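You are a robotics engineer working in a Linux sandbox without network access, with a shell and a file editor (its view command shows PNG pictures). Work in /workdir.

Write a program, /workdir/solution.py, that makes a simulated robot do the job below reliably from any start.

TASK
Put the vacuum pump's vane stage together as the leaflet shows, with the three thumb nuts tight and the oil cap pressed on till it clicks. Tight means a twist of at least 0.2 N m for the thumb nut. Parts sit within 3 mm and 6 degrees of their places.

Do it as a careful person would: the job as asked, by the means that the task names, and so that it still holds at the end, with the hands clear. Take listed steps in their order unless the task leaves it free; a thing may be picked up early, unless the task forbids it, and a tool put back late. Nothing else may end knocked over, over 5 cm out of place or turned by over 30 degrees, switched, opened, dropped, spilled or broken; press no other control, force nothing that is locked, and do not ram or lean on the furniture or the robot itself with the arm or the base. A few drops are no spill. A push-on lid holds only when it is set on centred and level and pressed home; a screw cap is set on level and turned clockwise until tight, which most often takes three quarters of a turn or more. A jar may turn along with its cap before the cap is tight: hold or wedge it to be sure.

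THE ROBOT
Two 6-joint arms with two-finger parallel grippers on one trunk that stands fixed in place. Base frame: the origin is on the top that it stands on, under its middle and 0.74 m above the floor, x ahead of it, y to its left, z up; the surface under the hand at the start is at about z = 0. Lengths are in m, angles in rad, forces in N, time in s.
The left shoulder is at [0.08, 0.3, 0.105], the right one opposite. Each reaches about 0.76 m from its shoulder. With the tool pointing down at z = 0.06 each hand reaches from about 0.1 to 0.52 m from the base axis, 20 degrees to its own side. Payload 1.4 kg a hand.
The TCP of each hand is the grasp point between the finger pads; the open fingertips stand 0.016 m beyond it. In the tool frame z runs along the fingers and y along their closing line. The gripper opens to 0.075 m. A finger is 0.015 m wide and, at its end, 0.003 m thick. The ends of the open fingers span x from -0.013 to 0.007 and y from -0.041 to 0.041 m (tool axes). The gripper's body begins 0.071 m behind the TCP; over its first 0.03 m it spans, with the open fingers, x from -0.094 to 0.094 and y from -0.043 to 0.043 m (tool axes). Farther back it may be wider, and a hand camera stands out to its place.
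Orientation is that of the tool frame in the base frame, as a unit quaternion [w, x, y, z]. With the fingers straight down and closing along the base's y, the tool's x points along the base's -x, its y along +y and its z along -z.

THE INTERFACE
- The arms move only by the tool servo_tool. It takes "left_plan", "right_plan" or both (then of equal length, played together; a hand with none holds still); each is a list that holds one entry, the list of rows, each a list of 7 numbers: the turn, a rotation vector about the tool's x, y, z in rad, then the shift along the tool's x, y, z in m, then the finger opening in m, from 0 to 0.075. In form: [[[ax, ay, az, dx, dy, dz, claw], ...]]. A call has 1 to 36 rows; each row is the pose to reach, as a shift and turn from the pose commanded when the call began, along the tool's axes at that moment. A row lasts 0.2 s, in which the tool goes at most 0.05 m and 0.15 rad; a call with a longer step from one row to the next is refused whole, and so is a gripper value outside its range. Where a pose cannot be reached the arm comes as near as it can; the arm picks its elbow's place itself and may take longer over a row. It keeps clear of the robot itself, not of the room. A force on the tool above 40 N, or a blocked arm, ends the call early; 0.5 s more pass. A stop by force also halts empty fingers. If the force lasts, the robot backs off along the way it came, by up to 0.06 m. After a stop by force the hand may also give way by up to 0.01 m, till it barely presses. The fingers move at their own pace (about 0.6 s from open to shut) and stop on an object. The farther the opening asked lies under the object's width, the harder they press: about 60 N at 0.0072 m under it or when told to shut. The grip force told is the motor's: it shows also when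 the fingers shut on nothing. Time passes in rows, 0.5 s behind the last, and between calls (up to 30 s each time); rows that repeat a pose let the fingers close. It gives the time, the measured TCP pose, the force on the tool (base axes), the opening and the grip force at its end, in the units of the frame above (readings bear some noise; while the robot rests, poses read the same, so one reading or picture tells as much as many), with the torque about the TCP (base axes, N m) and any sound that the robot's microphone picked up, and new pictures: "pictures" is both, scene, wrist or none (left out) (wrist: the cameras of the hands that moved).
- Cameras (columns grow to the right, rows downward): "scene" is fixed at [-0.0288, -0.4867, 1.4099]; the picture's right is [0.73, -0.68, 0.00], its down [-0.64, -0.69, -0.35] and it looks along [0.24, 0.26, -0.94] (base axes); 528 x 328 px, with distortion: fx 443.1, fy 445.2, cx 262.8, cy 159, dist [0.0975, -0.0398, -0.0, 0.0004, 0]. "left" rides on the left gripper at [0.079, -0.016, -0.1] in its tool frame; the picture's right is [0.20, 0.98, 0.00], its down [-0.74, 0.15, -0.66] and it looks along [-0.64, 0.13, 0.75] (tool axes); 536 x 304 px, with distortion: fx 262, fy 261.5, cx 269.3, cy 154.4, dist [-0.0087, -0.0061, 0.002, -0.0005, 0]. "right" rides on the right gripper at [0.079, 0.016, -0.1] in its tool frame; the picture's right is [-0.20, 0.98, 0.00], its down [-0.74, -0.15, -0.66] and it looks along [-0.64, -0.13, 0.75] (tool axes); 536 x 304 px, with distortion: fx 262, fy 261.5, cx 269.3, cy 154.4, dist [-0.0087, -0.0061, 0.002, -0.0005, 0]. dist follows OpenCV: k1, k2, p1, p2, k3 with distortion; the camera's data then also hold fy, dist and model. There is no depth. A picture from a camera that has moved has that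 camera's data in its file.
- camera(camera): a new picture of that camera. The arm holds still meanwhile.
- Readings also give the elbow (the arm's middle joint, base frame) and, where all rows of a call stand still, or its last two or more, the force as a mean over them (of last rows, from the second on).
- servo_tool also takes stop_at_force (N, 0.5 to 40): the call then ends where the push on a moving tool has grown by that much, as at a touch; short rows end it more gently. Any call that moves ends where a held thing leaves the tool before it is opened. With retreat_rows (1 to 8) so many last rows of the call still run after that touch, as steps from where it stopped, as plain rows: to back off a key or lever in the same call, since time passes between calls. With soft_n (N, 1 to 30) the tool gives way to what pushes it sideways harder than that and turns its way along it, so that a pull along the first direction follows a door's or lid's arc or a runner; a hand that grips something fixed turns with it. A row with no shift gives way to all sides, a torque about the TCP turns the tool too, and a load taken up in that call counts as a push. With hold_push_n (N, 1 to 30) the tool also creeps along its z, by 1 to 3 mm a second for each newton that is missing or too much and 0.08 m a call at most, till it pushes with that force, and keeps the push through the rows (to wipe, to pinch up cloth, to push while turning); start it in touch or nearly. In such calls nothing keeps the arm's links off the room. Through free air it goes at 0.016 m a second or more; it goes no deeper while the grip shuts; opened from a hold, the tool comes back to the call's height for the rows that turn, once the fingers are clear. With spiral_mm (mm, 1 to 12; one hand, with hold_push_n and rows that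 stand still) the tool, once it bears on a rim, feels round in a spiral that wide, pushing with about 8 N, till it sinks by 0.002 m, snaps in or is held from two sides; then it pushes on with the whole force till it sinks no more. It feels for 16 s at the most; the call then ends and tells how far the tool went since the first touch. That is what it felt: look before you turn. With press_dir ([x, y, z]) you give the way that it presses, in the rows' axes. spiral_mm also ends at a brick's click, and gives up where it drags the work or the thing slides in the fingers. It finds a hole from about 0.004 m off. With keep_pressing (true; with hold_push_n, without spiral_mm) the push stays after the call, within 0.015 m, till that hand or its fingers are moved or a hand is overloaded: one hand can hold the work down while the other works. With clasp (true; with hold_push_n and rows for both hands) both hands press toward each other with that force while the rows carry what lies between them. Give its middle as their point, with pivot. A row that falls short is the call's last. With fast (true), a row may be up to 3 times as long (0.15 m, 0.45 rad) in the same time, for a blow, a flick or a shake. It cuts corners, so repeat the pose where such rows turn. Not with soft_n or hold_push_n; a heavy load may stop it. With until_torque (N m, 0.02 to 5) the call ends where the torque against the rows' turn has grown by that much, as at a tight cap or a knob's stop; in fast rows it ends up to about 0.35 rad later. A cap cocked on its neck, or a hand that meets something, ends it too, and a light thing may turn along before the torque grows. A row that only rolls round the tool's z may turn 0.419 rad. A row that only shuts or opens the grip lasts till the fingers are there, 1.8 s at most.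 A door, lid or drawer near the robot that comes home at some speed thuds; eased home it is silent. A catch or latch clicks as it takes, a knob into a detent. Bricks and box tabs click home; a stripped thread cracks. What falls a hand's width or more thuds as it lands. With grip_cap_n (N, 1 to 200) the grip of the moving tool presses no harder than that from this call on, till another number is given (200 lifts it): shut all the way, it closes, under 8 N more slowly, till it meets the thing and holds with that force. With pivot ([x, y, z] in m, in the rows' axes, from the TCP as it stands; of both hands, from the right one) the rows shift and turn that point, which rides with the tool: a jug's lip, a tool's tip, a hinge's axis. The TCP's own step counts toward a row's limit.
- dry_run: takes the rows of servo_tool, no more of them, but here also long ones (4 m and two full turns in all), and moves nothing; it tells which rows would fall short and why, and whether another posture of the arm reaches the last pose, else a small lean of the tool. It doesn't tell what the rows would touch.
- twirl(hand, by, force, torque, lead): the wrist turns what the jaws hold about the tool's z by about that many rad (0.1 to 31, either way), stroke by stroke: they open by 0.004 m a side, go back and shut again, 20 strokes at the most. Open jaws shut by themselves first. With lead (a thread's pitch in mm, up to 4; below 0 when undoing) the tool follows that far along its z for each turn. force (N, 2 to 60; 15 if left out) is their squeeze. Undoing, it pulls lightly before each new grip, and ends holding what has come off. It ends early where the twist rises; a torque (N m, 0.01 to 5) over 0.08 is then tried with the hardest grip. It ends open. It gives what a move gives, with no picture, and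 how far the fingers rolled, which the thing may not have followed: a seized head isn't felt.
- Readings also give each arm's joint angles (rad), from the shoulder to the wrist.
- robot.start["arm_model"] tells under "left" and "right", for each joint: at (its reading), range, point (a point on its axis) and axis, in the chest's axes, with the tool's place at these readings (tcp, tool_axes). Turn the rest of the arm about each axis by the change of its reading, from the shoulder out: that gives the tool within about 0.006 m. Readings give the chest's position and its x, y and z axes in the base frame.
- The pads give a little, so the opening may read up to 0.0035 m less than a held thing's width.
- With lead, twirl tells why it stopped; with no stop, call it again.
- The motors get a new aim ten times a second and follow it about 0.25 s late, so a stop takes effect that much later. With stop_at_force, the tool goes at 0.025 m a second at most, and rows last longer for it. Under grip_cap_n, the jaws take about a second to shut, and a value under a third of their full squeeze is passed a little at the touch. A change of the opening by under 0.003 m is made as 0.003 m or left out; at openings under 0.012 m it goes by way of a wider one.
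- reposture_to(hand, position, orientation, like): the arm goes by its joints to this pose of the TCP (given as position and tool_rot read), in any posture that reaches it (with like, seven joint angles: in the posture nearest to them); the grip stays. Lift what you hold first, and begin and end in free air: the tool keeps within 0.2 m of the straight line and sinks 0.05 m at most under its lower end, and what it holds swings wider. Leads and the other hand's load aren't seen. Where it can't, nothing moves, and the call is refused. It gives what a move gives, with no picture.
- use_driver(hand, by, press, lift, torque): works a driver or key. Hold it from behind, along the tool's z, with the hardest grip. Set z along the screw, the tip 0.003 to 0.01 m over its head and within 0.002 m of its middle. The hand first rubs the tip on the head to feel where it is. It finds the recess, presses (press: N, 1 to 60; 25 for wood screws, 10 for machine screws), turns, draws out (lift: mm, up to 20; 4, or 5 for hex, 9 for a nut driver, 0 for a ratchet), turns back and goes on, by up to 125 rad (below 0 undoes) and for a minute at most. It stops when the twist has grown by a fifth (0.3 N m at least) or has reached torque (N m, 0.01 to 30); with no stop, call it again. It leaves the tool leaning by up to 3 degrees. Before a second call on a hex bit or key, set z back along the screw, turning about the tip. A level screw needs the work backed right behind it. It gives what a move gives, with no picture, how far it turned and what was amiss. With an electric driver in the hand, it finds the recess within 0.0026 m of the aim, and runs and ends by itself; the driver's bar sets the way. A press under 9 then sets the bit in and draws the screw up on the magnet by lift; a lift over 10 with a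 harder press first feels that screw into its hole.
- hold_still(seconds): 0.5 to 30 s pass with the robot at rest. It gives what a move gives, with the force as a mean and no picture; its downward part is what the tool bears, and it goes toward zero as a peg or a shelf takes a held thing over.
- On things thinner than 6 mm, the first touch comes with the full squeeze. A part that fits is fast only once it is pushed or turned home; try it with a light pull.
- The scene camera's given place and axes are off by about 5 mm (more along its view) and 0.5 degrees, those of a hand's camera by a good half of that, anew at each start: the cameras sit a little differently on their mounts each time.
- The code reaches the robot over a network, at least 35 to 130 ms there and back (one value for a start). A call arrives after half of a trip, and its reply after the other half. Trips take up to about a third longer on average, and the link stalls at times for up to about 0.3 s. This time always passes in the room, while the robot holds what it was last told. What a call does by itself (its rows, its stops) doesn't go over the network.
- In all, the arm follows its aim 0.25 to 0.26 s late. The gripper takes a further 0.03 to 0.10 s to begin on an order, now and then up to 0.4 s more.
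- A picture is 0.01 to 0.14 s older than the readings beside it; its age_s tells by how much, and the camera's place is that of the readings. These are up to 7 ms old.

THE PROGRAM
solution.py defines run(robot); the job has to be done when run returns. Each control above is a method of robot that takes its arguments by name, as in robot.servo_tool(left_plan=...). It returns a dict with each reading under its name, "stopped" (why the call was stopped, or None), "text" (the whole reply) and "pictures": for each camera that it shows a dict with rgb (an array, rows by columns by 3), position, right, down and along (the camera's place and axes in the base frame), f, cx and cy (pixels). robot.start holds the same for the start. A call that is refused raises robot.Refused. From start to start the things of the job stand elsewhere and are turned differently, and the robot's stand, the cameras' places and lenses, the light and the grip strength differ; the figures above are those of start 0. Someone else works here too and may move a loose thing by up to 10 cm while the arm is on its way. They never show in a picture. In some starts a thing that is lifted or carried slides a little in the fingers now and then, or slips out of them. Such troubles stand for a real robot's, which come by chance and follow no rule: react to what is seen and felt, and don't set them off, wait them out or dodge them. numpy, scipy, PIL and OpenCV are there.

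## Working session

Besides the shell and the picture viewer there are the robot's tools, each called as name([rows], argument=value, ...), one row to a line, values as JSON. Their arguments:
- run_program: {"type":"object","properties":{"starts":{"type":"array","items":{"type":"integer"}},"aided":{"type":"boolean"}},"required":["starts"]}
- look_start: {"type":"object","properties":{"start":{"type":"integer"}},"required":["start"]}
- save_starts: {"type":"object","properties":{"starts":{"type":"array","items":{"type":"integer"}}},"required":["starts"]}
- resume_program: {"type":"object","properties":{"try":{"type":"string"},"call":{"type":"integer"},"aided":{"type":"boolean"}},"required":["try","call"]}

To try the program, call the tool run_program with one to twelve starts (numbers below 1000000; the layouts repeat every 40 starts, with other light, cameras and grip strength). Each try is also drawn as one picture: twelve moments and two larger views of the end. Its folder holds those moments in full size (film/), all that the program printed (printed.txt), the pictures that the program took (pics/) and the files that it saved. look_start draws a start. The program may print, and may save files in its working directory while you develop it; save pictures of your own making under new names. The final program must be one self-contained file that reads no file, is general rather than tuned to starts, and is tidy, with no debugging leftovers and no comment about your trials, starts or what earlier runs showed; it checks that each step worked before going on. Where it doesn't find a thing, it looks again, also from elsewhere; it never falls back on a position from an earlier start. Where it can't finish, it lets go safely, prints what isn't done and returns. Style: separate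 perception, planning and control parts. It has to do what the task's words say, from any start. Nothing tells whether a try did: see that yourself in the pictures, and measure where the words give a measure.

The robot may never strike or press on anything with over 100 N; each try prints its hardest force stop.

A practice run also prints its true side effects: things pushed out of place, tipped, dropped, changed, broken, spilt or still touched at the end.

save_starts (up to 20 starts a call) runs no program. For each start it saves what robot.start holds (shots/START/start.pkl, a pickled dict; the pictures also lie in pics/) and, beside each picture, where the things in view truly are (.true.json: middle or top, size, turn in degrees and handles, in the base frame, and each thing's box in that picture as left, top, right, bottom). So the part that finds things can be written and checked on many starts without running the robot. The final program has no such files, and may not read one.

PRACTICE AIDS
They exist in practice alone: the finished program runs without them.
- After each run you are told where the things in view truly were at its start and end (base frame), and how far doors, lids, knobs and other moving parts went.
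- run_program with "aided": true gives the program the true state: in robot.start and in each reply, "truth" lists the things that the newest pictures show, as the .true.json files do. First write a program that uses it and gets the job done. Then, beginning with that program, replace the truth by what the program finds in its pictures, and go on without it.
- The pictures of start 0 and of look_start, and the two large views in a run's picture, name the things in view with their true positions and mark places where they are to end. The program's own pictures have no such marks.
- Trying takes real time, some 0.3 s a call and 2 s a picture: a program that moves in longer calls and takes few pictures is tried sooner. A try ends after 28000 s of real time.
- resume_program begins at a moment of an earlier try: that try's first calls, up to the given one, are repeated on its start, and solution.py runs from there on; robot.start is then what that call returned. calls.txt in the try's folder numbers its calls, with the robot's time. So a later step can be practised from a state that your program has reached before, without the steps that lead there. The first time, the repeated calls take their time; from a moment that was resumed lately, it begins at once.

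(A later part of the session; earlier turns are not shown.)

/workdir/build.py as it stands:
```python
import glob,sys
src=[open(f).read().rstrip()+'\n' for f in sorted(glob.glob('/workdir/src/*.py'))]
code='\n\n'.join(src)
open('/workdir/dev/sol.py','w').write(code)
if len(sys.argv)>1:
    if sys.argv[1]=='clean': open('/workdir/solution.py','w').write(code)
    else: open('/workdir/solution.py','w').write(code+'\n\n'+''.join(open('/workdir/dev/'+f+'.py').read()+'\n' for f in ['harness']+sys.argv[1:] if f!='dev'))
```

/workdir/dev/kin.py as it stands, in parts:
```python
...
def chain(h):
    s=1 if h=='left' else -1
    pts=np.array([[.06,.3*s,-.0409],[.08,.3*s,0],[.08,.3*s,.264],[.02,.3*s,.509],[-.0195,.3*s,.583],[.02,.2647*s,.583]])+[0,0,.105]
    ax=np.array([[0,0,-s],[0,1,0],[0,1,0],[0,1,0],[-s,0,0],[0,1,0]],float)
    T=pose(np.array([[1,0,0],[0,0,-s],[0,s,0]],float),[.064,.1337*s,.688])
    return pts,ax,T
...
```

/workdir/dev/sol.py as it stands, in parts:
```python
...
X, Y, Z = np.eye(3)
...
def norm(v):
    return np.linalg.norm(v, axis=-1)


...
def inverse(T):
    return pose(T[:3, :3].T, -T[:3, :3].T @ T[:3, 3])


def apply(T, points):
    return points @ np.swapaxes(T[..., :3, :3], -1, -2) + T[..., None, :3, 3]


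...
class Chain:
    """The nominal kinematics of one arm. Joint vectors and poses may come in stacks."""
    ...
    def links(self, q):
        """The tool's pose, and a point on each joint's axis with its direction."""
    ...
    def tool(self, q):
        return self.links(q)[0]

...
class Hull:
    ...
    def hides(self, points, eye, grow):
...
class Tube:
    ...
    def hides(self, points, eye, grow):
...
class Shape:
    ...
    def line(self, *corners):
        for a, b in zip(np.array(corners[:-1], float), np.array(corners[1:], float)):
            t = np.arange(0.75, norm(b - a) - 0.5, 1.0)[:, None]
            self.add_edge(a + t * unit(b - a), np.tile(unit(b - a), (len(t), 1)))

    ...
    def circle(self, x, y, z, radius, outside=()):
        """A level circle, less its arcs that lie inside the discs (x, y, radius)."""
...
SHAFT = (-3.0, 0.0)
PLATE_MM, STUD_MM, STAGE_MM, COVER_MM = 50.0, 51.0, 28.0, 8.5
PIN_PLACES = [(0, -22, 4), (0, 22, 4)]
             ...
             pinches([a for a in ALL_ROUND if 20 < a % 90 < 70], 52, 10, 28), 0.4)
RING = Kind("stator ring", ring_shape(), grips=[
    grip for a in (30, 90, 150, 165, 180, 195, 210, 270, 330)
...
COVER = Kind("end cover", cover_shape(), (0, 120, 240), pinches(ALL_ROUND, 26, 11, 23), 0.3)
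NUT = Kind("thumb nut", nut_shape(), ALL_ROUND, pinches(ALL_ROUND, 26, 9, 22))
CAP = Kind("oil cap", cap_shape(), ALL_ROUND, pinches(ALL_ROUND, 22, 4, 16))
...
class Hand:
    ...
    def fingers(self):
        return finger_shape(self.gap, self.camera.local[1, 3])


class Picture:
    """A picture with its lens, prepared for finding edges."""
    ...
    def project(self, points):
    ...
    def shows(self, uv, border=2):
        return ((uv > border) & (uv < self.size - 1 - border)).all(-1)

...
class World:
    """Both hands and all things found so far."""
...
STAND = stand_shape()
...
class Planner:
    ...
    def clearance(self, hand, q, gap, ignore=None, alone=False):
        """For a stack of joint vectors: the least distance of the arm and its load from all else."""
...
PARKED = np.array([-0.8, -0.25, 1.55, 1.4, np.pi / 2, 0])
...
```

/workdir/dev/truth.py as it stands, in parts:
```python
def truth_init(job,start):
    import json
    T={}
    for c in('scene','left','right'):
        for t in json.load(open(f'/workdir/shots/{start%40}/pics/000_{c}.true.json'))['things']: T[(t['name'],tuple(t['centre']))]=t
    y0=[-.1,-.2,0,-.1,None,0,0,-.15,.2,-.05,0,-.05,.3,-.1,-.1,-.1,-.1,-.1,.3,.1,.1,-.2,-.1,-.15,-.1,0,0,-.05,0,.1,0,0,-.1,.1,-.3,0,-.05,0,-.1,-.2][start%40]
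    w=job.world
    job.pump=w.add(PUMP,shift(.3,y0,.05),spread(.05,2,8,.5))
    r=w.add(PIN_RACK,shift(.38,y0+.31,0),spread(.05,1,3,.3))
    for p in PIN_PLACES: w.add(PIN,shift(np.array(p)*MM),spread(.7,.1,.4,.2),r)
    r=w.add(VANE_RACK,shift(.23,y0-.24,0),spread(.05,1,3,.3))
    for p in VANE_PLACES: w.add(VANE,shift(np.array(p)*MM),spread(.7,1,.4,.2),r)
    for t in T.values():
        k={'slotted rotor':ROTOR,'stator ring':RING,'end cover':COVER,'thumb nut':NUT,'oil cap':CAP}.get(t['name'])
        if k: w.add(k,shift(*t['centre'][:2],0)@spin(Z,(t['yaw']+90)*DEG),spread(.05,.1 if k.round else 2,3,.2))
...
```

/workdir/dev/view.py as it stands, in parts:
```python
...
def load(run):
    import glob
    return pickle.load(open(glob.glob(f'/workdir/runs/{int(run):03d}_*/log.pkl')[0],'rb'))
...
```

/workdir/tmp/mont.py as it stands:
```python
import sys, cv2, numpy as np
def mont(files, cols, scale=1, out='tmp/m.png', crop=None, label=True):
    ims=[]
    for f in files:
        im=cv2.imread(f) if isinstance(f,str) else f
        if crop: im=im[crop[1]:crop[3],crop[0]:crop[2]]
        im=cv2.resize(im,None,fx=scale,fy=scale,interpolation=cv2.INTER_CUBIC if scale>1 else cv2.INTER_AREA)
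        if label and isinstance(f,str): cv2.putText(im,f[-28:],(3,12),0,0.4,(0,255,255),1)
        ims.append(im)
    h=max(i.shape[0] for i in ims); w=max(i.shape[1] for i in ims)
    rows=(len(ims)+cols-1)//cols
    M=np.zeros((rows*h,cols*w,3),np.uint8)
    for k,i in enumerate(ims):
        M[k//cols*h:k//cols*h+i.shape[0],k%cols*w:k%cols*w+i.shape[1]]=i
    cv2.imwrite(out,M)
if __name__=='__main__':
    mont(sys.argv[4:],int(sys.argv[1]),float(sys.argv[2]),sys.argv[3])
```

```bash
cd /workdir; dev/tr 12 64 70 v; python - <<'EOF'
import sys; sys.path.insert(0,'dev')
from view import *
np.set_printoptions(precision=1,suppress=True,linewidth=200)
for r in (10,12):
    LOG,EV=load(r)
    for e in EV:
        if e['ev']=='follow': print(e['n'],e['hand'][0],e['load'],len(e['marks']),'err',(e['end']-e['marks'][-1])*1e3,'last step',(e['marks'][-1]-e['marks'][-2])*1e3,e['end'].round(2).tolist())
EOF
python dev/view.py 12 65 66 68 70 41 45
```

```text
[64]   servo_tool left rows 17 t 187.4 gap 0.0059 F [-0.5, 0.5, -0.3] M [-0.02, 0.03, 0.0]  
[64] grip vane right 3.44527512836273 yaw 89.87866665520845 pitch 29.999999999999996 0.0154
[65]   servo_tool right rows 24 t 193.1 gap 0.0311 F [-0.8, 0.8, 0.7] M [-0.02, 0.02, -0.04]  
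[65]      see vane rack sup 0.81 len  342 chi   1.8 [ 0.1  0.4 -0.  -2.2  0.3 -1. ]
[65]      see end cover sup 0.71 len 1179 chi   7.1 [ 0.1  0.1  0.1 -7.9 -0.1 -0.4]
[65]      see pump base sup 0.82 len  324 chi   7.2 [ 0.3  0.1  0.1  0.1  0.2 -0.8]
[65]      see vane      sup 0.86 len  136 chi   9.1 [ 0.1 -0.3 -1.3 -0.1  0.8  0.8]
[65]      see vane      sup 0.90 len  112 chi   6.2 [ 0.  -0.  -0.7 -0.1  0.7  0.6]
[65]      see vane      sup 0.90 len   90 chi   2.3 [-0.1  0.1 -0.6 -0.2  0.4  0.4]
[66]   servo_tool right rows 7 t 195.2 gap 0.0311 F [-0.1, -1.2, 0.2] M [-0.01, 0.01, 0.02]  
[66]      see vane rack sup 0.73 len  322 chi   3.5 [ 0.   0.1  0.2 -0.4 -0.3 -0.1]
[66]      see end cover sup 0.68 len  993 chi  11.5 [ 0.1  0.  -0.  -0.2  1.1 -0. ]
[66]      see pump base sup 0.83 len  234 chi   7.6 [ 0.5  0.1  0.   0.1  0.2 -0.1]
[66]      see vane      sup 0.77 len  154 chi  21.0 [-0.  -0.1 -1.8 -0.2  0.4  0.8]
[66]      see vane      sup 0.86 len  112 chi   1.4 [ 0.2 -0.1 -0.5  0.   0.3  0.2]
[66]      see vane      sup 0.85 len   90 chi   1.0 [ 0.2  0.2 -0.6  0.1  0.2  0.1]
[66] at grip [ 1.39 -0.07 -0.78] [-4.83 -6.   -1.68]
[67]   servo_tool right rows 5 t 197.0 gap 0.0311 F [-1.1, 0.4, -0.5] M [0.04, -0.01, 0.01]  
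[67]      see vane rack sup 0.72 len  302 chi   2.7 [-0.  -0.2  0.1 -0.2 -0.3 -0.3]
[67]      see end cover sup 0.69 len 1088 chi   3.4 [ 0.   0.   0.1 -0.2  0.6 -0.1]
[67]      see pump base sup 0.83 len  254 chi   9.8 [ 0.5  0.1  0.1  0.3  0.3 -0.1]
[67]      see vane      sup 0.81 len  150 chi   6.1 [ 0.   0.3 -1.5 -0.   0.5  0.2]
[67]      see vane      sup 0.87 len  110 chi   0.8 [ 0.1 -0.3 -0.4 -0.   0.1  0.1]
[67]      see vane      sup 0.83 len   90 chi   0.2 [ 0.3  0.  -0.3  0.   0.2  0.1]
[67] at grip [-0.11 -0.66  0.48] [-4.01 -2.29  2.2 ]
[68]   servo_tool right rows 5 t 198.8 gap 0.0311 F [-0.1, -0.1, -0.5] M [0.0, 0.01, 0.02]  
[68]      see vane rack sup 0.81 len  264 chi  87.9 [-0.3  0.4 -0.1 -0.1  2.8  0.3]
[68]      see end cover sup 0.68 len 1089 chi 143.8 [-0.2 -0.2 -0.4  2.4 -3.5 -0.2]
[68]      see pump base sup 0.78 len  252 chi   9.5 [-0.6 -0.1 -0.3  1.5 -0.3 -0.9]
[68]      see vane      sup 0.85 len  146 chi  61.7 [-0.4 -0.2 -0.8  0.6 -1.  -1.2]
[68]      see vane      sup 0.92 len  108 chi  60.5 [ 0.4 -0.2 -0.3  0.5 -0.5 -1.3]
[68]      see vane      sup 0.83 len   86 chi  35.5 [ 0.2 -0.1 -0.2  0.5 -0.2 -1.3]
[68] at grip [ 0.51 -0.52 -0.37] [-7.38 -2.19  1.72]
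[69]   servo_tool right rows 4 t 200.4 gap 0.0144 F [0.4, 1.5, 0.3] M [-0.02, -0.02, 0.08]  
[69] gap 14.399999999999999 15.4 51.1
[70]   servo_tool right rows 7 t 202.4 gap 0.0144 F [-1.3, 0.3, 0.0] M [0.02, -0.04, -0.02]  
[70]      see vane rack sup 0.78 len  344 chi  43.7 [ 0.1 -0.  -0.1 -0.9 -2.6 -0.7]
[70]      see end cover sup 0.73 len 1180 chi  72.0 [ 0.4 -0.   0.1 -1.6  2.7  0.3]
[70]      see pump base sup 0.81 len  128 chi   0.6 [-0.   0.2  0.2 -0.1  0.   0.2]
[70]      see vane      sup 0.80 len  106 chi  22.4 [-6.8 -0.5 -0.2  0.2 -1.9  0.7]
[70] in hand [ 0.5   2.92  0.41 -9.13 -0.15  1.5 ]
[70] Traceback (most recent call last):
  File "solution.py", line 1273, in run
    ins(job,v,Seat(rotor,spin(Z,k*np.pi/2)@shift(.0185,0,0),.028,.013),.5)
    ~~~^^^^^^^^^^^^^^^^^^^^^^^^^^^^^^^^^^^^^^^^^^^^^^^^^^^^^^^^^^^^^^^^^^^
  File "solution.py", line 1249, in ins
    arm=job.pick(thing,seat); job.present(arm,thing,seat)
                              ~~~~~~~~~~~^^^^^^^^^^^^^^^^
  File "solution.py", line 1159, in present
    raise Trouble("out of reach")
<run_path>.Trouble: out of reach

2 l 0.0 9 err [ -5.8 -12.6  -3.8   2.2   5.1 -12. ] last step [-52.6 -44.3  14.3   1.4   1.4  -1. ] [-0.81, -0.26, 1.55, 1.4, 1.58, -0.01]
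4 r 0.0 9 err [  9.3 -13.7 -10.   -6.8   7.1   5.5] last step [-52.4 -44.8  16.8  -0.7   1.4  -1.1] [-0.79, -0.26, 1.54, 1.39, 1.58, 0.01]
5 l 0.0 15 err [ -0.9   5.3  -3.5   1.5 -18.1   0.5] last step [60.8  2.2  3.7 -0.1 -0.2  0.4] [0.9, -0.19, 1.65, 1.4, 1.55, 0.0]
6 l 0.0 7 err [-0.3  1.1  0.7  5.5 -2.4 -5.1] last step [ 16.8  24.7 -16.5  -0.1   1.5  75.3] [1.1, 0.1, 1.45, 1.41, 1.57, 0.89]
7 l 0.0 15 err [ -3.1 -11.   -0.5   1.   21.3  -6.8] last step [-75.1 -13.9   3.9  -0.2   0.1 -35.4] [-0.8, -0.26, 1.55, 1.4, 1.59, -0.01]
8 r 0.0 15 err [ -9.6   2.9  -1.2  -1.8 -19.7 -21.4] last step [60.   2.3  3.9  0.2 -0.2 -0.2] [0.88, -0.2, 1.65, 1.4, 1.55, -0.02]
9 r 0.0 7 err [ 2.   3.8  7.4 -1.9 -2.9 -8.1] last step [ 17.6  24.9 -16.7   0.2   1.6  77.2] [1.09, 0.1, 1.46, 1.4, 1.57, 0.89]
10 r 0.0 15 err [  0.3 -11.7   3.9  -5.1  19.8   0.7] last step [-75.  -14.    3.7   0.1   0.1 -35.4] [-0.8, -0.26, 1.55, 1.39, 1.59, 0.0]
11 l 0.0 9 err [ -2.6  -3.6  -4.    3.   -6.3 -12.6] last step [ 50.6  29.3  15.7 -16.   11.2  99.5] [-0.01, 0.2, 1.79, 1.15, 1.75, 1.55]
12 l 0.0 5 err [-4.3  1.6 -9.3  2.9 -5.2 -1.7] last step [  2.1   6.8  10.3 -15.4   2.2   2.6] [0.0, 0.25, 1.87, 1.03, 1.77, 1.57]
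13 l 0.0 2 err [-0.9  0.3 -0.7  0.4  0.   6.5] last step [ 5.  -1.6  3.5  0.   3.   1.6] [0.01, 0.25, 1.88, 1.03, 1.77, 1.58]
15 l 0.0 4 err [-0.2 -0.6  6.4 -2.6  0.1  0.1] last step [ -0.   -3.9 -15.5  19.4   0.    0. ] [0.01, 0.22, 1.8, 1.15, 1.77, 1.58]
16 l 0.0 10 err [ 1.1  2.2 -2.5  2.8 -4.5 -0.3] last step [ 41.2  30.3 -19.4   6.1  -0.3 -16.9] [0.76, 0.4, 1.44, 1.26, 1.76, 1.27]
17 l 0.0 2 err [ 1.6 10.4 -6.4  4.4 -0.2 -4.4] last step [ -3.  -11.5  24.3 -21.7  -0.2  -3. ] [0.75, 0.39, 1.48, 1.22, 1.76, 1.26]
18 l 0.0 2 err [ -0.2   1.1 -12.8  12.6  -0.1   1.3] last step [ -0.1  -4.   14.7 -15.3  -0.   -0.1] [0.75, 0.38, 1.5, 1.2, 1.76, 1.26]
21 l 0.0 2 err [ -0.5 -23.4  -6.2  12.8  -0.3   0.3] last step [-0.4 12.4  2.9 -6.4 -0.6 -0.4] [0.75, 0.37, 1.55, 1.15, 1.76, 1.26]
23 l 0 4 err [-0.3  4.3  4.2 -3.9 -0.5 -1.8] last step [  0.   -0.2 -19.6  19.8  -0.    0. ] [0.75, 0.36, 1.45, 1.26, 1.76, 1.26]
24 l 0 19 err [  1.  -10.6   8.6  -6.7   4.5   5.2] last step [-22.6  13.3  11.8  -3.1  -9.8 -81.8] [-0.05, 0.2, 1.8, 1.15, 1.42, -1.62]
25 l 0 4 err [ 1.2 -1.1 -2.9  1.6  0.5 -6.7] last step [ -0.4   9.2  11.9 -17.7  -0.2  -0.9] [-0.05, 0.25, 1.87, 1.04, 1.42, -1.63]
27 l 0.0 4 err [ 0.7  2.1 -5.8  2.7  0.5  0.3] last step [  0.   -3.9 -15.5  19.3  -0.    0. ] [-0.04, 0.22, 1.78, 1.16, 1.42, -1.63]
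28 l 0.0 15 err [ 2.9 -3.9  2.6 -4.  -4.5 -4.9] last step [ 0.  42.3  7.1  0.   0.   0. ] [0.93, 0.64, 1.06, 1.27, 1.51, -0.4]
29 l 0.0 2 err [ 0.5 -2.6 -4.7  5.8  1.  -3.5] last step [ -4.    1.2  12.1 -14.2  -1.2  -3.9] [0.92, 0.64, 1.08, 1.24, 1.51, -0.41]
30 l 0.0 2 err [ 2.  -2.7 -4.9  6.3 -4.1  1.3] last step [ -0.5   0.6  17.6 -16.9  -1.6  -0.3] [0.92, 0.64, 1.11, 1.22, 1.5, -0.41]
33 l 0.0 2 err [ -0.6 -14.1 -14.8  13.9  -1.6  -0.6] last step [ 0.3  5.5 10.2 -9.4  1.5  0. ] [0.92, 0.62, 1.18, 1.16, 1.51, -0.4]
35 l 0 4 err [-0.1 -9.4  9.9 -8.3 -1.3 -1.1] last step [  0.    3.3 -25.4  22.1  -0.   -0. ] [0.92, 0.62, 1.05, 1.28, 1.51, -0.4]
36 l 0 17 err [  5.9 -16.9  -4.4   8.8   1.6  -1.7] last step [-31.8 -28.   40.8  -6.1   2.6  29.5] [-0.09, -0.29, 2.35, 1.09, 1.59, 0.54]
37 l 0 4 err [ -2.3   1.1  -2.9   7.3  -5.  -10.5] last step [ -3.3  12.8  14.2 -24.8   1.   -2.1] [-0.11, -0.22, 2.43, 0.95, 1.59, 0.51]
39 l 0.4 4 err [  0.6   4.2  13.7 -22.    0.5   1. ] last step [  0.   -6.  -16.4  22.3  -0.   -0. ] [-0.11, -0.26, 2.35, 1.07, 1.59, 0.52]
40 l 0.4 28 err [ -3.9   7.5  20.7  -4.7 -17.4   6.1] last step [ 0.  50.8  5.8  0.   0.   0. ] [1.01, 0.49, 1.29, 1.4, 1.59, -1.33]
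41 l 0.4 2 err [ -1.3   9.5   1.3  14.  -10.1  -0.5] last step [  2.5  -5.4   4.7 -13.4   6.7  -5.9] [1.02, 0.48, 1.3, 1.39, 1.59, -1.35]
42 l 0.4 2 err [-1.9 10.2 -0.2 -6.1 -7.5 -0.6] last step [ 1.  -4.8 -0.7 -7.9  3.7  0.3] [1.02, 0.48, 1.3, 1.37, 1.59, -1.35]
43 l 0.4 2 err [-1.6 10.5  5.4 -3.6 -6.4  0.9] last step [-0.2 -5.7  1.   2.9  3.5  0.6] [1.02, 0.48, 1.31, 1.37, 1.59, -1.34]
44 l 0.4 2 err [ 0.3 11.4  3.8 -3.4 -7.1  0.8] last step [-0.1 -6.  -1.9  1.9  3.6 -0.4] [1.02, 0.48, 1.31, 1.37, 1.59, -1.34]
45 l 0.4 2 err [-0.4 12.1  3.8 -5.9 -4.1 -1.9] last step [ -0.2  -6.2  18.5 -18.8   3.3  -0.4] [1.02, 0.48, 1.35, 1.33, 1.59, -1.35]
46 l 0.4 3 err [ 0.5  6.7 -7.1  5.9 -1.   3.5] last step [  0.   -1.8  15.8 -17.    0.8   1. ] [1.02, 0.48, 1.41, 1.26, 1.6, -1.34]
48 l 0 4 err [ 0.9  2.8 13.2 -8.4 -0.5 -1. ] last step [  0.    0.4 -20.4  20.   -0.    0. ] [1.02, 0.48, 1.31, 1.37, 1.59, -1.34]
49 l 0 28 err [ 7.   4.   9.  -1.3  0.3 -8.5] last step [ 0.  24.6 37.6  0.   0.   0. ] [-0.79, -0.25, 1.56, 1.4, 1.57, -0.01]
50 r 0.0 23 err [ -3.8  -4.5  39.7 -23.1 -11.8   1.4] last step [40.1 20.4 -8.6 -3.4  8.5 22.4] [1.47, 0.78, 1.04, 1.18, 2.06, 1.27]
51 r 0.0 23 err [ 16.3 -18.6  -2.1   0.3  33.3  22.4] last step [-77.1 -30.8  19.6   7.6 -16.5 -43.2] [-0.78, -0.27, 1.55, 1.4, 1.6, 0.02]
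52 l 0 23 err [  1.7 -11.4  -2.4  -1.2   0.7   3.2] last step [ 37.2  -0.9  17.4 -10.   -6.6 -23.9] [0.82, -0.3, 2.31, 0.96, 1.29, -1.04]
53 l 0 2 err [-1.9  7.6 -0.6  2.5 -0.  -0.8] last step [ 0.9  4.7 -1.2  1.7 -1.2 -0.6] [0.82, -0.28, 2.31, 0.97, 1.28, -1.05]
54 l 0 2 err [  4.7 -19.2   2.1   0.1   0.6   8.8] last step [-0.3 -3.2 -1.1 -0.1 -0.1  1. ] [0.83, -0.31, 2.31, 0.97, 1.28, -1.04]
55 l 0 4 err [ 2.  -0.1  0.6  4.7  0.9 -0.5] last step [ -0.3  10.7  15.  -22.7  -0.1  -1.6] [0.83, -0.25, 2.4, 0.84, 1.28, -1.05]
57 l 0.5 4 err [ -1.  -14.2   5.8   0.7   0.2  -2.3] last step [  0.   -5.  -16.8  21.9  -0.   -0. ] [0.83, -0.31, 2.31, 0.97, 1.28, -1.05]
58 l 0.5 17 err [-3.7 -4.3 11.  -6.7 -7.  -9. ] last step [  1.7  30.5 -25.2   7.8  18.1  60.6] [0.87, 0.22, 1.48, 1.21, 1.84, 0.82]
59 l 0.5 2 err [-0.7 -1.3 -0.5  0.9 -1.2  1.5] last step [  0.3   1.2  12.8 -15.3   5.    2.7] [0.87, 0.23, 1.5, 1.18, 1.85, 0.83]
60 l 0.5 2 err [ 0.6 -1.2  3.   3.6 -0.4 -3.2] last step [ -0.1   0.2  20.8 -20.5   0.3  -1.4] [0.88, 0.22, 1.55, 1.14, 1.85, 0.82]
61 l 0.5 4 err [-1.  -4.2  6.9 -1.  -0.   3.2] last step [ -0.1   1.5  18.4 -20.9  -0.    0.4] [0.87, 0.22, 1.67, 1.02, 1.85, 0.83]
63 l 0 4 err [-0.9 -0.1  6.8 -2.5 -0.2 -1.3] last step [  0.    0.3 -20.2  19.9   0.   -0. ] [0.87, 0.22, 1.56, 1.13, 1.85, 0.83]
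64 l 0 14 err [  2.2 -11.5   7.5  -3.3   6.1   3.3] last step [-78.5 -22.1  -0.7  12.6 -13.  -38.9] [-0.8, -0.26, 1.56, 1.4, 1.58, 0.0]
65 r 0.0 21 err [-14.1 -14.6   6.5   0.9  20.6   1.1] last step [ 13.4  -0.5  20.4  -2.7 -14.3 -50.9] [-0.3, -0.29, 2.3, 1.3, 1.1, -1.86]
66 r 0.0 4 err [-20.3   6.7   9.9  10.7   8.9  -6. ] last step [  4.6   7.3  16.3 -24.6  -2.2   5.5] [-0.3, -0.25, 2.42, 1.17, 1.09, -1.83]
67 r 0.0 2 err [-17.7 -11.4   6.4   4.4  12.3 -11.9] last step [ 9.8 -7.7 -3.3 -7.3 -5.5 10.3] [-0.29, -0.28, 2.42, 1.16, 1.09, -1.82]
68 r 0.0 2 err [-20.4   8.1   4.4  -0.4  12.2  -8.2] last step [ 9.5  4.4 -2.2 -4.5 -6.5 13.5] [-0.29, -0.26, 2.42, 1.15, 1.09, -1.8]
70 r 0.0 4 err [ -9.5 -16.6  14.2 -11.2   0.8   0.4] last step [  0.   -4.8 -17.1  21.9  -0.   -0. ] [-0.31, -0.31, 2.33, 1.27, 1.09, -1.8]
```

View /workdir/tmp/a.png

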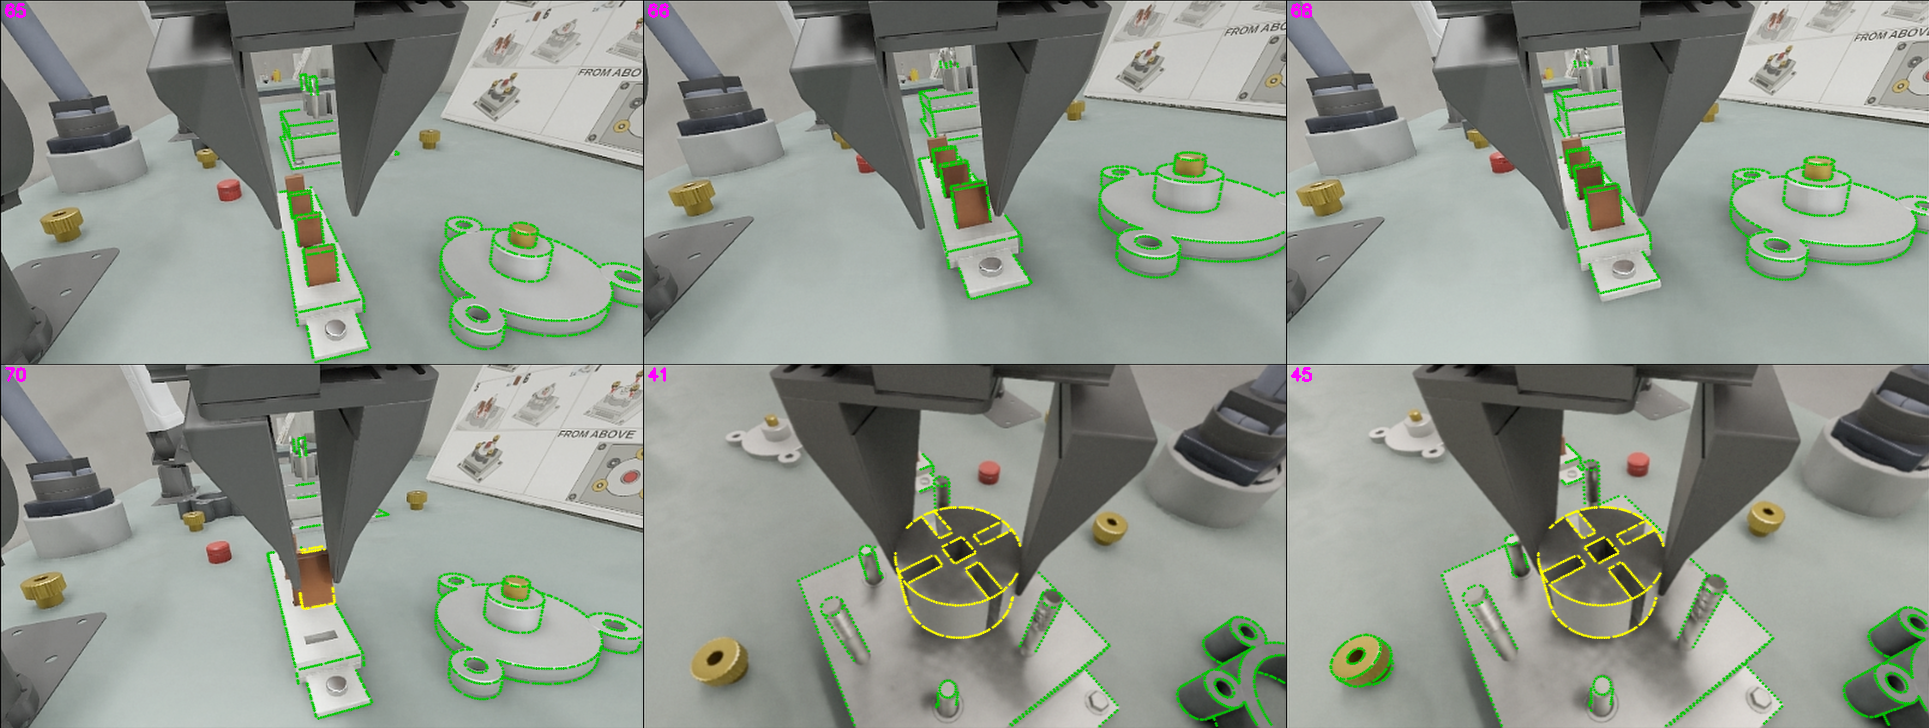

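```bash
cd /workdir; python - <<'EOF'
import sys; sys.path.insert(0,'dev')
from view import *
LOG,EV=load(12)
print(LOG[50-35][2]['text']); print(LOG[51-35][2]['text'][-300:])
for e in EV:
    if e['ev']=='follow' and e['n'] in(50,): print(e['aims'].round(3)); print(Chain(-1).tool(e['aims'])[:,:3,3].round(3))
for n in range(36,71):
    r=LOG[n-35]; 
    if r[0]=='servo_tool':
        k=[a for a in r[1] if a.endswith('plan')][0]; print(n,len(r[1][k][0]),round(r[2]['time_s']-LOG[n-36][2]['time_s']-.2*len(r[1][k][0]),2),end='; ')
EOF
```

```text
time_s: 146.7
left_position: [0.226, 0.4696, 0.2448]
left_tool_rot: [0.196, -0.374, 0.902, 0.083]
left_ft_force: [1.1, 0.0, 1.4]
left_ft_torque: [0.01, 0.02, -0.03]
left_finger_gap: 0.0585
left_grip_force: 0.0
left_joint angles: [-0.794, -0.246, 0.0, 1.56, 1.398, 1.571, -0.009]
left_elbow: [0.029, 0.268, 0.361]
right_position: [0.1481, 0.1745, 0.0528]
right_tool_rot: [0.25, -0.078, 0.965, 0.024]
right_ft_force: [-0.7, 0.7, 0.0]
right_ft_torque: [0.0, 0.03, -0.02]
right_finger_gap: 0.0241
right_grip_force: 0.0
right_joint angles: [1.471, 0.777, 0.0, 1.037, 1.178, 2.059, 1.272]
right_elbow: [0.08, -0.096, 0.2931]
right joints allow a turn about the tool's z of: [0.698, -0.349]
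chest position: [-0.0001, -0.0001, 0.1051]
chest axes: [[1.0, 0.0, 0.0], [0.0, 1.0, 0.0], [0.0, 0.0, 1.0]]

right_grip_force: 0.0
right_joint angles: [-0.784, -0.269, 0.0, 1.548, 1.4, 1.604, 0.023]
right_elbow: [0.025, -0.2651, 0.3598]
right joints allow a turn about the tool's z of: [2.094, -2.269]
chest position: [-0.0001, -0.0001, 0.1051]
chest axes: [[1.0, 0.0, 0.0], [0.0, 1.0, 0.0], [0.0, 0.0, 1.0]]
[[-0.792 -0.242  1.531  1.372  1.61   0.017]
 [-0.714 -0.211  1.51   1.366  1.626  0.061]
 [-0.567 -0.151  1.469  1.353  1.657  0.143]
 [-0.428 -0.094  1.431  1.341  1.687  0.221]
 [-0.296 -0.04   1.395  1.33   1.714  0.294]
 [-0.17   0.011  1.361  1.319  1.741  0.364]
 [-0.05   0.06   1.328  1.309  1.766  0.432]
 [ 0.066  0.107  1.296  1.299  1.791  0.496]
 [ 0.177  0.153  1.266  1.289  1.814  0.558]
 [ 0.285  0.197  1.236  1.28   1.837  0.618]
 [ 0.388  0.243  1.21   1.271  1.859  0.676]
 [ 0.486  0.293  1.189  1.263  1.879  0.731]
 [ 0.582  0.341  1.169  1.255  1.9    0.784]
 [ 0.675  0.389  1.148  1.247  1.919  0.836]
 [ 0.767  0.435  1.129  1.239  1.939  0.887]
 [ 0.856  0.481  1.11   1.231  1.957  0.937]
 [ 0.944  0.526  1.091  1.224  1.976  0.986]
 [ 1.03   0.57   1.072  1.216  1.994  1.035]
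 [ 1.115  0.613  1.054  1.209  2.012  1.082]
 [ 1.199  0.655  1.036  1.202  2.03   1.129]
 [ 1.282  0.698  1.018  1.195  2.047  1.175]
 [ 1.364  0.739  1.     1.188  2.064  1.221]
 [ 1.444  0.78   0.983  1.181  2.082  1.266]
 [ 1.484  0.801  0.974  1.177  2.09   1.288]
 [ 1.484  0.801  0.974  1.177  2.09   1.288]
 [ 1.475  0.777  0.993  1.2    2.07   1.271]]
[[ 0.23  -0.48   0.254]
 [ 0.249 -0.473  0.253]
 [ 0.286 -0.453  0.251]
 [ 0.319 -0.428  0.249]
 [ 0.348 -0.399  0.245]
 [ 0.372 -0.367  0.242]
 [ 0.392 -0.331  0.238]
 [ 0.408 -0.293  0.233]
 [ 0.418 -0.254  0.228]
 [ 0.424 -0.213  0.223]
 [ 0.425 -0.173  0.215]
 [ 0.422 -0.134  0.204]
 [ 0.415 -0.095  0.193]
 [ 0.404 -0.058  0.181]
 [ 0.389 -0.022  0.169]
 [ 0.371  0.012  0.157]
 [ 0.349  0.045  0.145]
 [ 0.324  0.074  0.132]
 [ 0.297  0.102  0.119]
 [ 0.267  0.126  0.106]
 [ 0.235  0.148  0.093]
 [ 0.201  0.167  0.08 ]
 [ 0.166  0.182  0.067]
 [ 0.148  0.189  0.06 ]
 [ 0.148  0.189  0.06 ]
 [ 0.149  0.179  0.065]]
36 20 0.8; 37 7 0.7; 38 4 0.7; 39 7 0.7; 40 31 1.0; 41 5 0.8; 42 5 0.8; 43 5 0.8; 44 5 0.8; 45 5 0.8; 46 6 0.8; 47 3 0.7; 48 7 0.6; 49 31 1.2; 50 26 0.8; 51 26 1.2; 52 26 0.8; 53 5 1.0; 54 5 1.0; 55 7 0.9; 56 4 0.7; 57 7 0.6; 58 20 1.1; 59 5 0.7; 60 5 0.8; 61 7 0.8; 62 3 0.7; 63 7 0.6; 64 17 1.0; 65 24 0.9; 66 7 0.7; 67 5 0.8; 68 5 0.8; 69 4 0.8; 70 7 0.6; 
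```

```bash
cd /workdir; cat > dev/layouts.py <<'EOF'
import json,numpy as np
Y0=[-.1,-.2,0,-.1,None,0,0,-.15,.2,-.05,0,-.05,.3,-.1,-.1,-.1,-.1,-.1,.3,.1,.1,-.2,-.1,-.15,-.1,0,0,-.05,0,.1,0,0,-.1,.1,-.3,0,-.05,0,-.1,-.2]
def layout(s):
    T={}
    for c in('scene','left','right'):
        for t in json.load(open(f'/workdir/shots/{s%40}/pics/000_{c}.true.json'))['things']: T[(t['name'],tuple(t['centre']))]=t
    return list(T.values())
EOF
cat > tmp/t.py <<'EOF'
import sys; sys.path.insert(0,'dev')
from layouts import *
import cv2
im=np.full((900,1700,3),255,np.uint8); f=lambda x,y:(int(850-y*1000),int(800-x*1000))
col={'slotted rotor':(255,0,0),'stator ring':(0,0,0),'end cover':(150,150,150),'thumb nut':(0,190,220),'oil cap':(0,0,255)}
for y in(-.3,.3):
    for r in(.06,.2,.45,.6): cv2.circle(im,f(.06,y),int(r*1000),(200,255,200),1)
cv2.circle(im,f(0,0),50,(0,100,0),1)
near=[]
for s in range(40):
    L=layout(s); lf=[t for t in L if t['name']=='leaflet']
    for t in L:
        if t['name'] in col:
            cv2.circle(im,f(*t['centre'][:2]),6,col[t['name']],-1); cv2.putText(im,str(s),f(*t['centre'][:2]),0,.4,(0,0,0))
            if lf:
                a=np.radians(lf[0]['yaw']); d=np.array(t['centre'][:2])-lf[0]['centre'][:2]; u=d@[np.cos(a),np.sin(a)]; v=d@[-np.sin(a),np.cos(a)]
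                g=np.hypot(max(abs(u)-.21,0),max(abs(v)-.0965,0))-max(t['size'][:2])/2; near.append((round(g,3),s,t['name'],round(u,2),round(v,2)))
    if lf:
        a=np.radians(lf[0]['yaw']); c=np.array(lf[0]['centre'][:2]); u=np.array([np.cos(a),np.sin(a)]); v=np.array([-np.sin(a),np.cos(a)])
        cv2.line(im,f(*(c-.21*u-.0965*v)),f(*(c+.21*u-.0965*v)),(255,150,255),1)
    print(s,len([t for t in L if t['name'] in col]),end='; ')
print(sorted(near)[:25]); print(layout(4))
cv2.imwrite('tmp/a.png',im)
EOF
python tmp/t.py
```

```text
0 7; 1 7; 2 7; 3 7; 4 7; 5 7; 6 7; 7 6; 8 7; 9 7; 10 6; 11 7; 12 7; 13 7; 14 7; 15 7; 16 6; 17 7; 18 7; 19 7; 20 7; 21 6; 22 6; 23 7; 24 7; 25 7; 26 7; 27 7; 28 6; 29 7; 30 7; 31 7; 32 7; 33 7; 34 6; 35 6; 36 7; 37 7; 38 7; 39 7; [(np.float64(0.023), 34, 'oil cap', np.float64(-0.19), np.float64(-0.13)), (np.float64(0.026), 9, 'thumb nut', np.float64(-0.06), np.float64(-0.14)), (np.float64(0.03), 16, 'thumb nut', np.float64(-0.06), np.float64(-0.14)), (np.float64(0.033), 0, 'thumb nut', np.float64(-0.11), np.float64(-0.14)), (np.float64(0.035), 11, 'end cover', np.float64(0.09), np.float64(-0.18)), (np.float64(0.035), 24, 'thumb nut', np.float64(-0.24), np.float64(-0.13)), (np.float64(0.035), 36, 'end cover', np.float64(0.05), np.float64(-0.18)), (np.float64(0.036), 31, 'slotted rotor', np.float64(-0.26), np.float64(-0.13)), (np.float64(0.037), 32, 'thumb nut', np.float64(-0.26), np.float64(-0.11)), (np.float64(0.038), 24, 'end cover', np.float64(0.1), np.float64(-0.19)), (np.float64(0.039), 9, 'oil cap', np.float64(-0.15), np.float64(-0.15)), (np.float64(0.04), 15, 'oil cap', np.float64(-0.17), np.float64(-0.15)), (np.float64(0.04), 17, 'thumb nut', np.float64(-0.21), np.float64(-0.15)), (np.float64(0.044), 21, 'thumb nut', np.float64(-0.27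), np.float64(-0.1)), (np.float64(0.048), 14, 'end cover', np.float64(0.14), np.float64(-0.2)), (np.float64(0.049), 17, 'thumb nut', np.float64(-0.14), np.float64(-0.16)), (np.float64(0.05), 2, 'oil cap', np.float64(-0.06), np.float64(-0.16)), (np.float64(0.05), 6, 'oil cap', np.float64(-0.23), np.float64(-0.16)), (np.float64(0.05), 9, 'stator ring', np.float64(-0.31), np.float64(-0.1)), (np.float64(0.05), 38, 'thumb nut', np.float64(-0.14), np.float64(-0.16)), (np.float64(0.051), 23, 'end cover', np.float64(0.01), np.float64(-0.2)), (np.float64(0.054), 12, 'stator ring', np.float64(-0.17), np.float64(-0.2)), (np.float64(0.056), 35, 'end cover', np.float64(-0.02), np.float64(-0.2)), (np.float64(0.057), 8, 'thumb nut', np.float64(-0.24), np.float64(-0.16)), (np.float64(0.057), 19, 'thumb nut', np.float64(-0.14), np.float64(-0.17))]
[{'name': 'slotted rotor', 'centre': [0.276, 0.612, 0.014], 'size': [0.052, 0.052, 0.028], 'yaw': -15.0, 'tilt': 0, 'foot_top_z': [0.0, 0.028]}, {'name': 'stator ring', 'centre': [0.103, 0.479, 0.014], 'size': [0.102, 0.095, 0.028], 'yaw': 43.0, 'tilt': 0, 'foot_top_z': [0.0, 0.028]}, {'name': 'end cover', 'centre': [0.369, -0.067, 0.016], 'size': [0.103, 0.096, 0.031], 'yaw': 143.0, 'tilt': 0, 'foot_top_z': [0.0, 0.031], 'box': [510, -2, 544, 52]}, {'name': 'thumb nut', 'centre': [0.315, 0.458, 0.011], 'size': [0.026, 0.026, 0.022], 'yaw': -125.0, 'tilt': 0, 'foot_top_z': [0.0, 0.022]}, {'name': 'thumb nut', 'centre': [0.354, 0.037, 0.011], 'size': [0.026, 0.026, 0.022], 'yaw': 70.0, 'tilt': 0, 'foot_top_z': [0.0, 0.022]}, {'name': 'thumb nut', 'centre': [0.22, -0.077, 0.011], 'size': [0.026, 0.026, 0.022], 'yaw': 10.0, 'tilt': 0, 'foot_top_z': [0.0, 0.022]}, {'name': 'oil cap', 'centre': [0.441, 0.332, 0.008], 'size': [0.022, 0.022, 0.016], 'yaw':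 -73.0, 'tilt': 0, 'foot_top_z': [0.0, 0.016]}, {'name': 'parts bin', 'centre': [0.62, -0.28, 0.063], 'size': [0.15, 0.235, 0.125], 'yaw': -92.0, 'tilt': 0, 'foot_top_z': [0.0, 0.125], 'handles': [[0.506, -0.276, 0.065]], 'box': [221, 146, 373, 286]}, {'name': 'leaflet', 'centre': [0.612, 0.07, 0.133], 'size': [0.42, 0.193, 0.265], 'yaw': -96.0, 'tilt': 0, 'foot_top_z': [0.0, 0.265], 'box': [420, 113, 545, 314]}]
```

View /workdir/tmp/a.png

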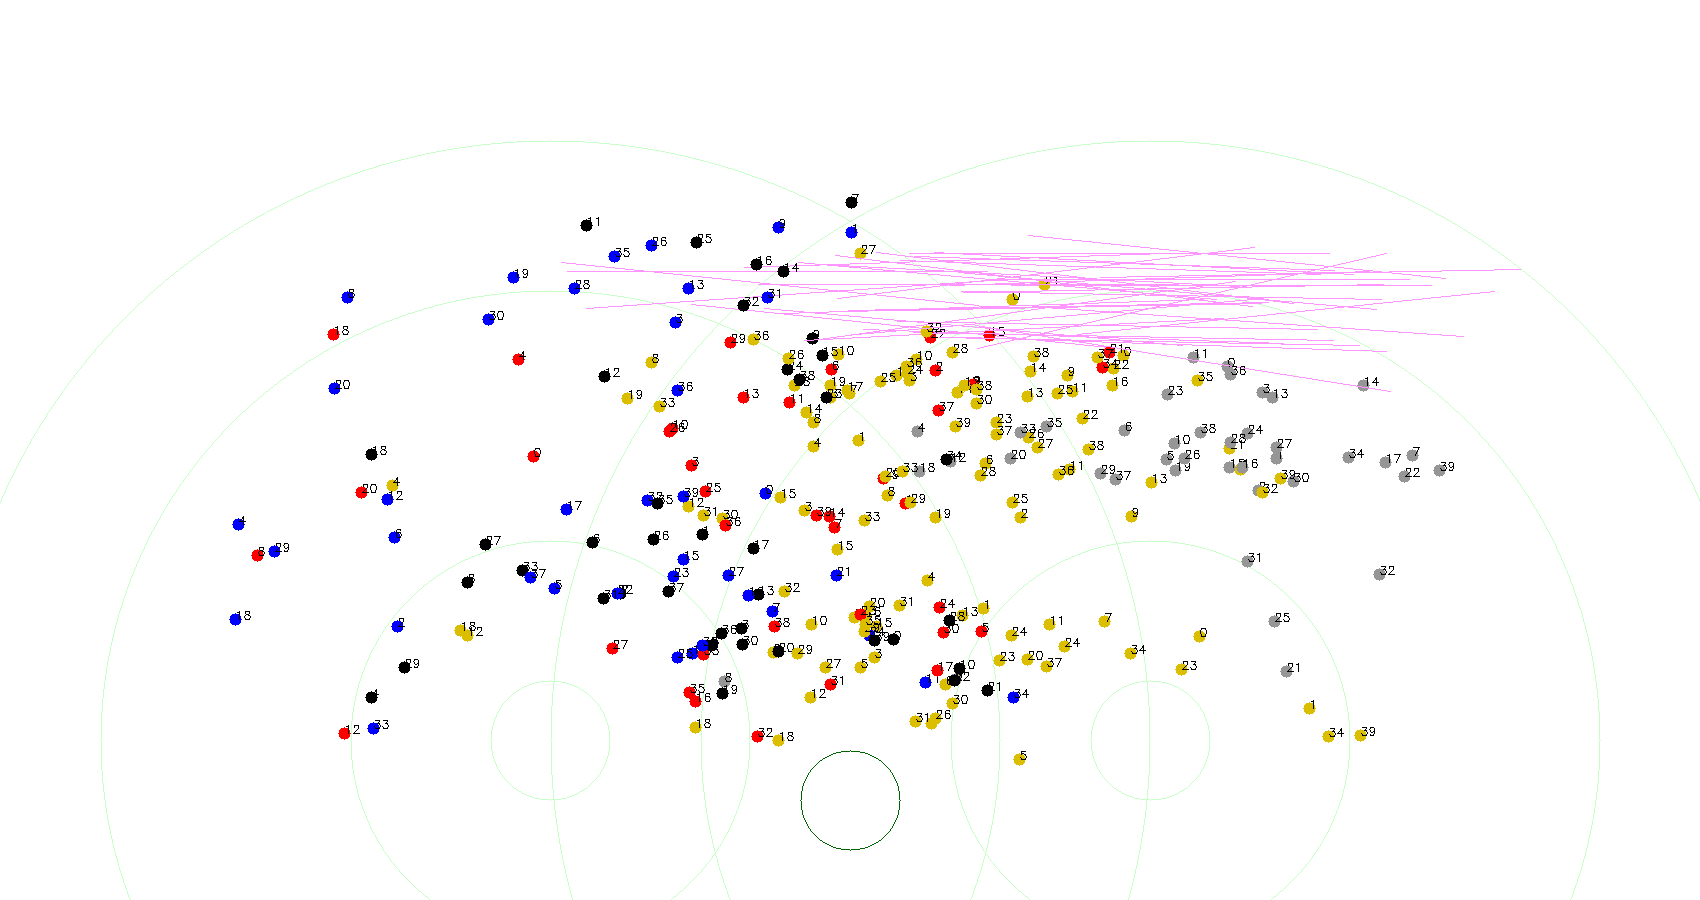

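```bash
cd /workdir; sed -i 's/PLATE_MM, STUD_MM, STAGE_MM, COVER_MM = 50.0/PLATE_MM, STUD_MM, STAGE_MM, COVER_MM = 52.0/' src/20_shapes.py; python build.py; cat > tmp/cover.py <<'EOF'
import sys,pickle; sys.path.insert(0,'dev')
from sol import *
d=pickle.load(open('shots/5/start.pkl','rb')); pic=Picture(d['pictures']['left'],48)
w=World(); pl=Planner(w); H=w.hands
for h in H.values(): h.q=PARKED
g=np.mgrid[0.02:.64:.02,-.72:.73:.02].reshape(2,-1).T; r=np.minimum(norm(g-[.06,.3]),norm(g-[.06,-.3])); g=g[(r>.075)&(r<.63)&(norm(g)>.07)&(np.hypot((g[:,0]-.2)/.45,g[:,1]/.8)<1)]
G=np.c_[g,np.full(len(g),.02)]; mirror=np.array([norm(g-[x,-y]).argmin() for x,y in g])
h=H['left']; F=h.fingers(); rng=np.random.default_rng(0); C=[]
for i in range(40000):
    q=rng.uniform([-1.8,-.4,1,1.0,1.3,-1.9],[1.6,.5,2.2,1.45,1.85,1.9]); T,pts,_=h.chain.links(q)
    if not(.19<T[2,3]<.3 and T[0,3]<.34) or T[2,2]>-.8 or pl.clearance(h,q[None],.075)[0]<.04: continue
    cam=T@h.camera.local; Y=apply(inverse(cam),G); v=pic.shows(pic.project(Y),18)&(Y[:,2]>.05)&(norm(Y)<.56)&(abs(Y[:,0]/Y[:,2])<1.1)
    v&=~F.hides(apply(inverse(T),G),h.camera.local[:3,3],.006)&~STAND.hides(G,cam[:3,3],0)
    C.append((q,v))
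V=np.array([c[1] for c in C]); print(V.shape)
for N in(4,5,6):
    best=None
    for rep in range(6):
        sel=list(rng.integers(len(V),size=N))
        for it in range(4*N):
            k=it%N; oth=[s for i,s in enumerate(sel) if i!=k]; n=V[oth].sum(0); n=n+n[mirror]
            tot=n+V+V[:,mirror]; sc=(tot>0).mean(1)+.15*(tot>1).mean(1); sel[k]=sc.argmax()
        if best is None or sc.max()>best[0]: best=(sc.max(),list(sel))
    sel=best[1]; n=V[sel].sum(0); n=n+n[mirror]; print(N,(n>0).mean(),(n>1).mean())
    for s in sorted(sel,key=lambda s:C[s][0][0]): print('  ',C[s][0].round(2).tolist(),h.chain.tool(C[s][0])[:3,3].round(2))
    print('  missing',g[(n==0)&(g[:,1]>0)].round(2).tolist()[:30])
EOF
python tmp/cover.py
```

```text
(4712, 1951)
4 0.9712967708867247 0.39518195797027167
   [-0.38, -0.34, 1.84, 1.42, 1.59, 1.36] [0.28 0.34 0.19]
   [-0.36, -0.27, 1.75, 1.44, 1.65, 0.79] [0.26 0.36 0.2 ]
   [0.78, 0.1, 1.33, 1.44, 1.62, 0.05] [0.28 0.09 0.22]
   [0.97, 0.18, 1.36, 1.37, 1.46, -1.53] [0.29 0.01 0.19]
  missing [[0.02, 0.1], [0.02, 0.12], [0.02, 0.14], [0.02, 0.38], [0.02, 0.48], [0.02, 0.5], [0.02, 0.52], [0.02, 0.54], [0.02, 0.72], [0.04, 0.12], [0.04, 0.48], [0.06, 0.12], [0.1, 0.72], [0.12, 0.7], [0.12, 0.72], [0.14, 0.72], [0.16, 0.72], [0.2, 0.28], [0.22, 0.28], [0.22, 0.3], [0.52, 0.32], [0.54, 0.32], [0.56, 0.32], [0.58, 0.32], [0.6, 0.32], [0.6, 0.34], [0.62, 0.1]]
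5 0.9897488467452589 0.6617119425935418
   [-1.22, -0.25, 1.61, 1.43, 1.84, -1.56] [0.07 0.57 0.26]
   [-0.36, -0.27, 1.75, 1.44, 1.65, 0.79] [0.26 0.36 0.2 ]
   [0.05, -0.34, 1.8, 1.42, 1.76, 0.76] [0.26 0.29 0.2 ]
   [0.68, -0.22, 1.7, 1.32, 1.45, -0.62] [0.26 0.15 0.21]
   [1.09, 0.18, 1.36, 1.2, 1.46, -0.9] [ 0.25 -0.03  0.2 ]
  missing [[0.02, 0.22], [0.02, 0.38], [0.02, 0.4], [0.02, 0.72], [0.04, 0.38], [0.04, 0.4], [0.06, 0.38], [0.22, 0.08], [0.24, 0.08], [0.28, 0.1]]
6 0.9938493080471553 0.8236801640184521
   [-1.22, -0.25, 1.61, 1.43, 1.84, -1.56] [0.07 0.57 0.26]
   [-0.36, -0.27, 1.75, 1.44, 1.65, 0.79] [0.26 0.36 0.2 ]
   [0.05, -0.34, 1.8, 1.42, 1.76, 0.76] [0.26 0.29 0.2 ]
   [0.88, -0.19, 1.66, 1.37, 1.55, -1.88] [0.28 0.1  0.22]
   [0.99, -0.29, 1.81, 1.05, 1.73, 0.08] [0.23 0.08 0.21]
   [1.09, 0.18, 1.36, 1.2, 1.46, -0.9] [ 0.25 -0.03  0.2 ]
  missing [[0.02, 0.38], [0.02, 0.4], [0.02, 0.72], [0.04, 0.38], [0.04, 0.4], [0.06, 0.38]]
```

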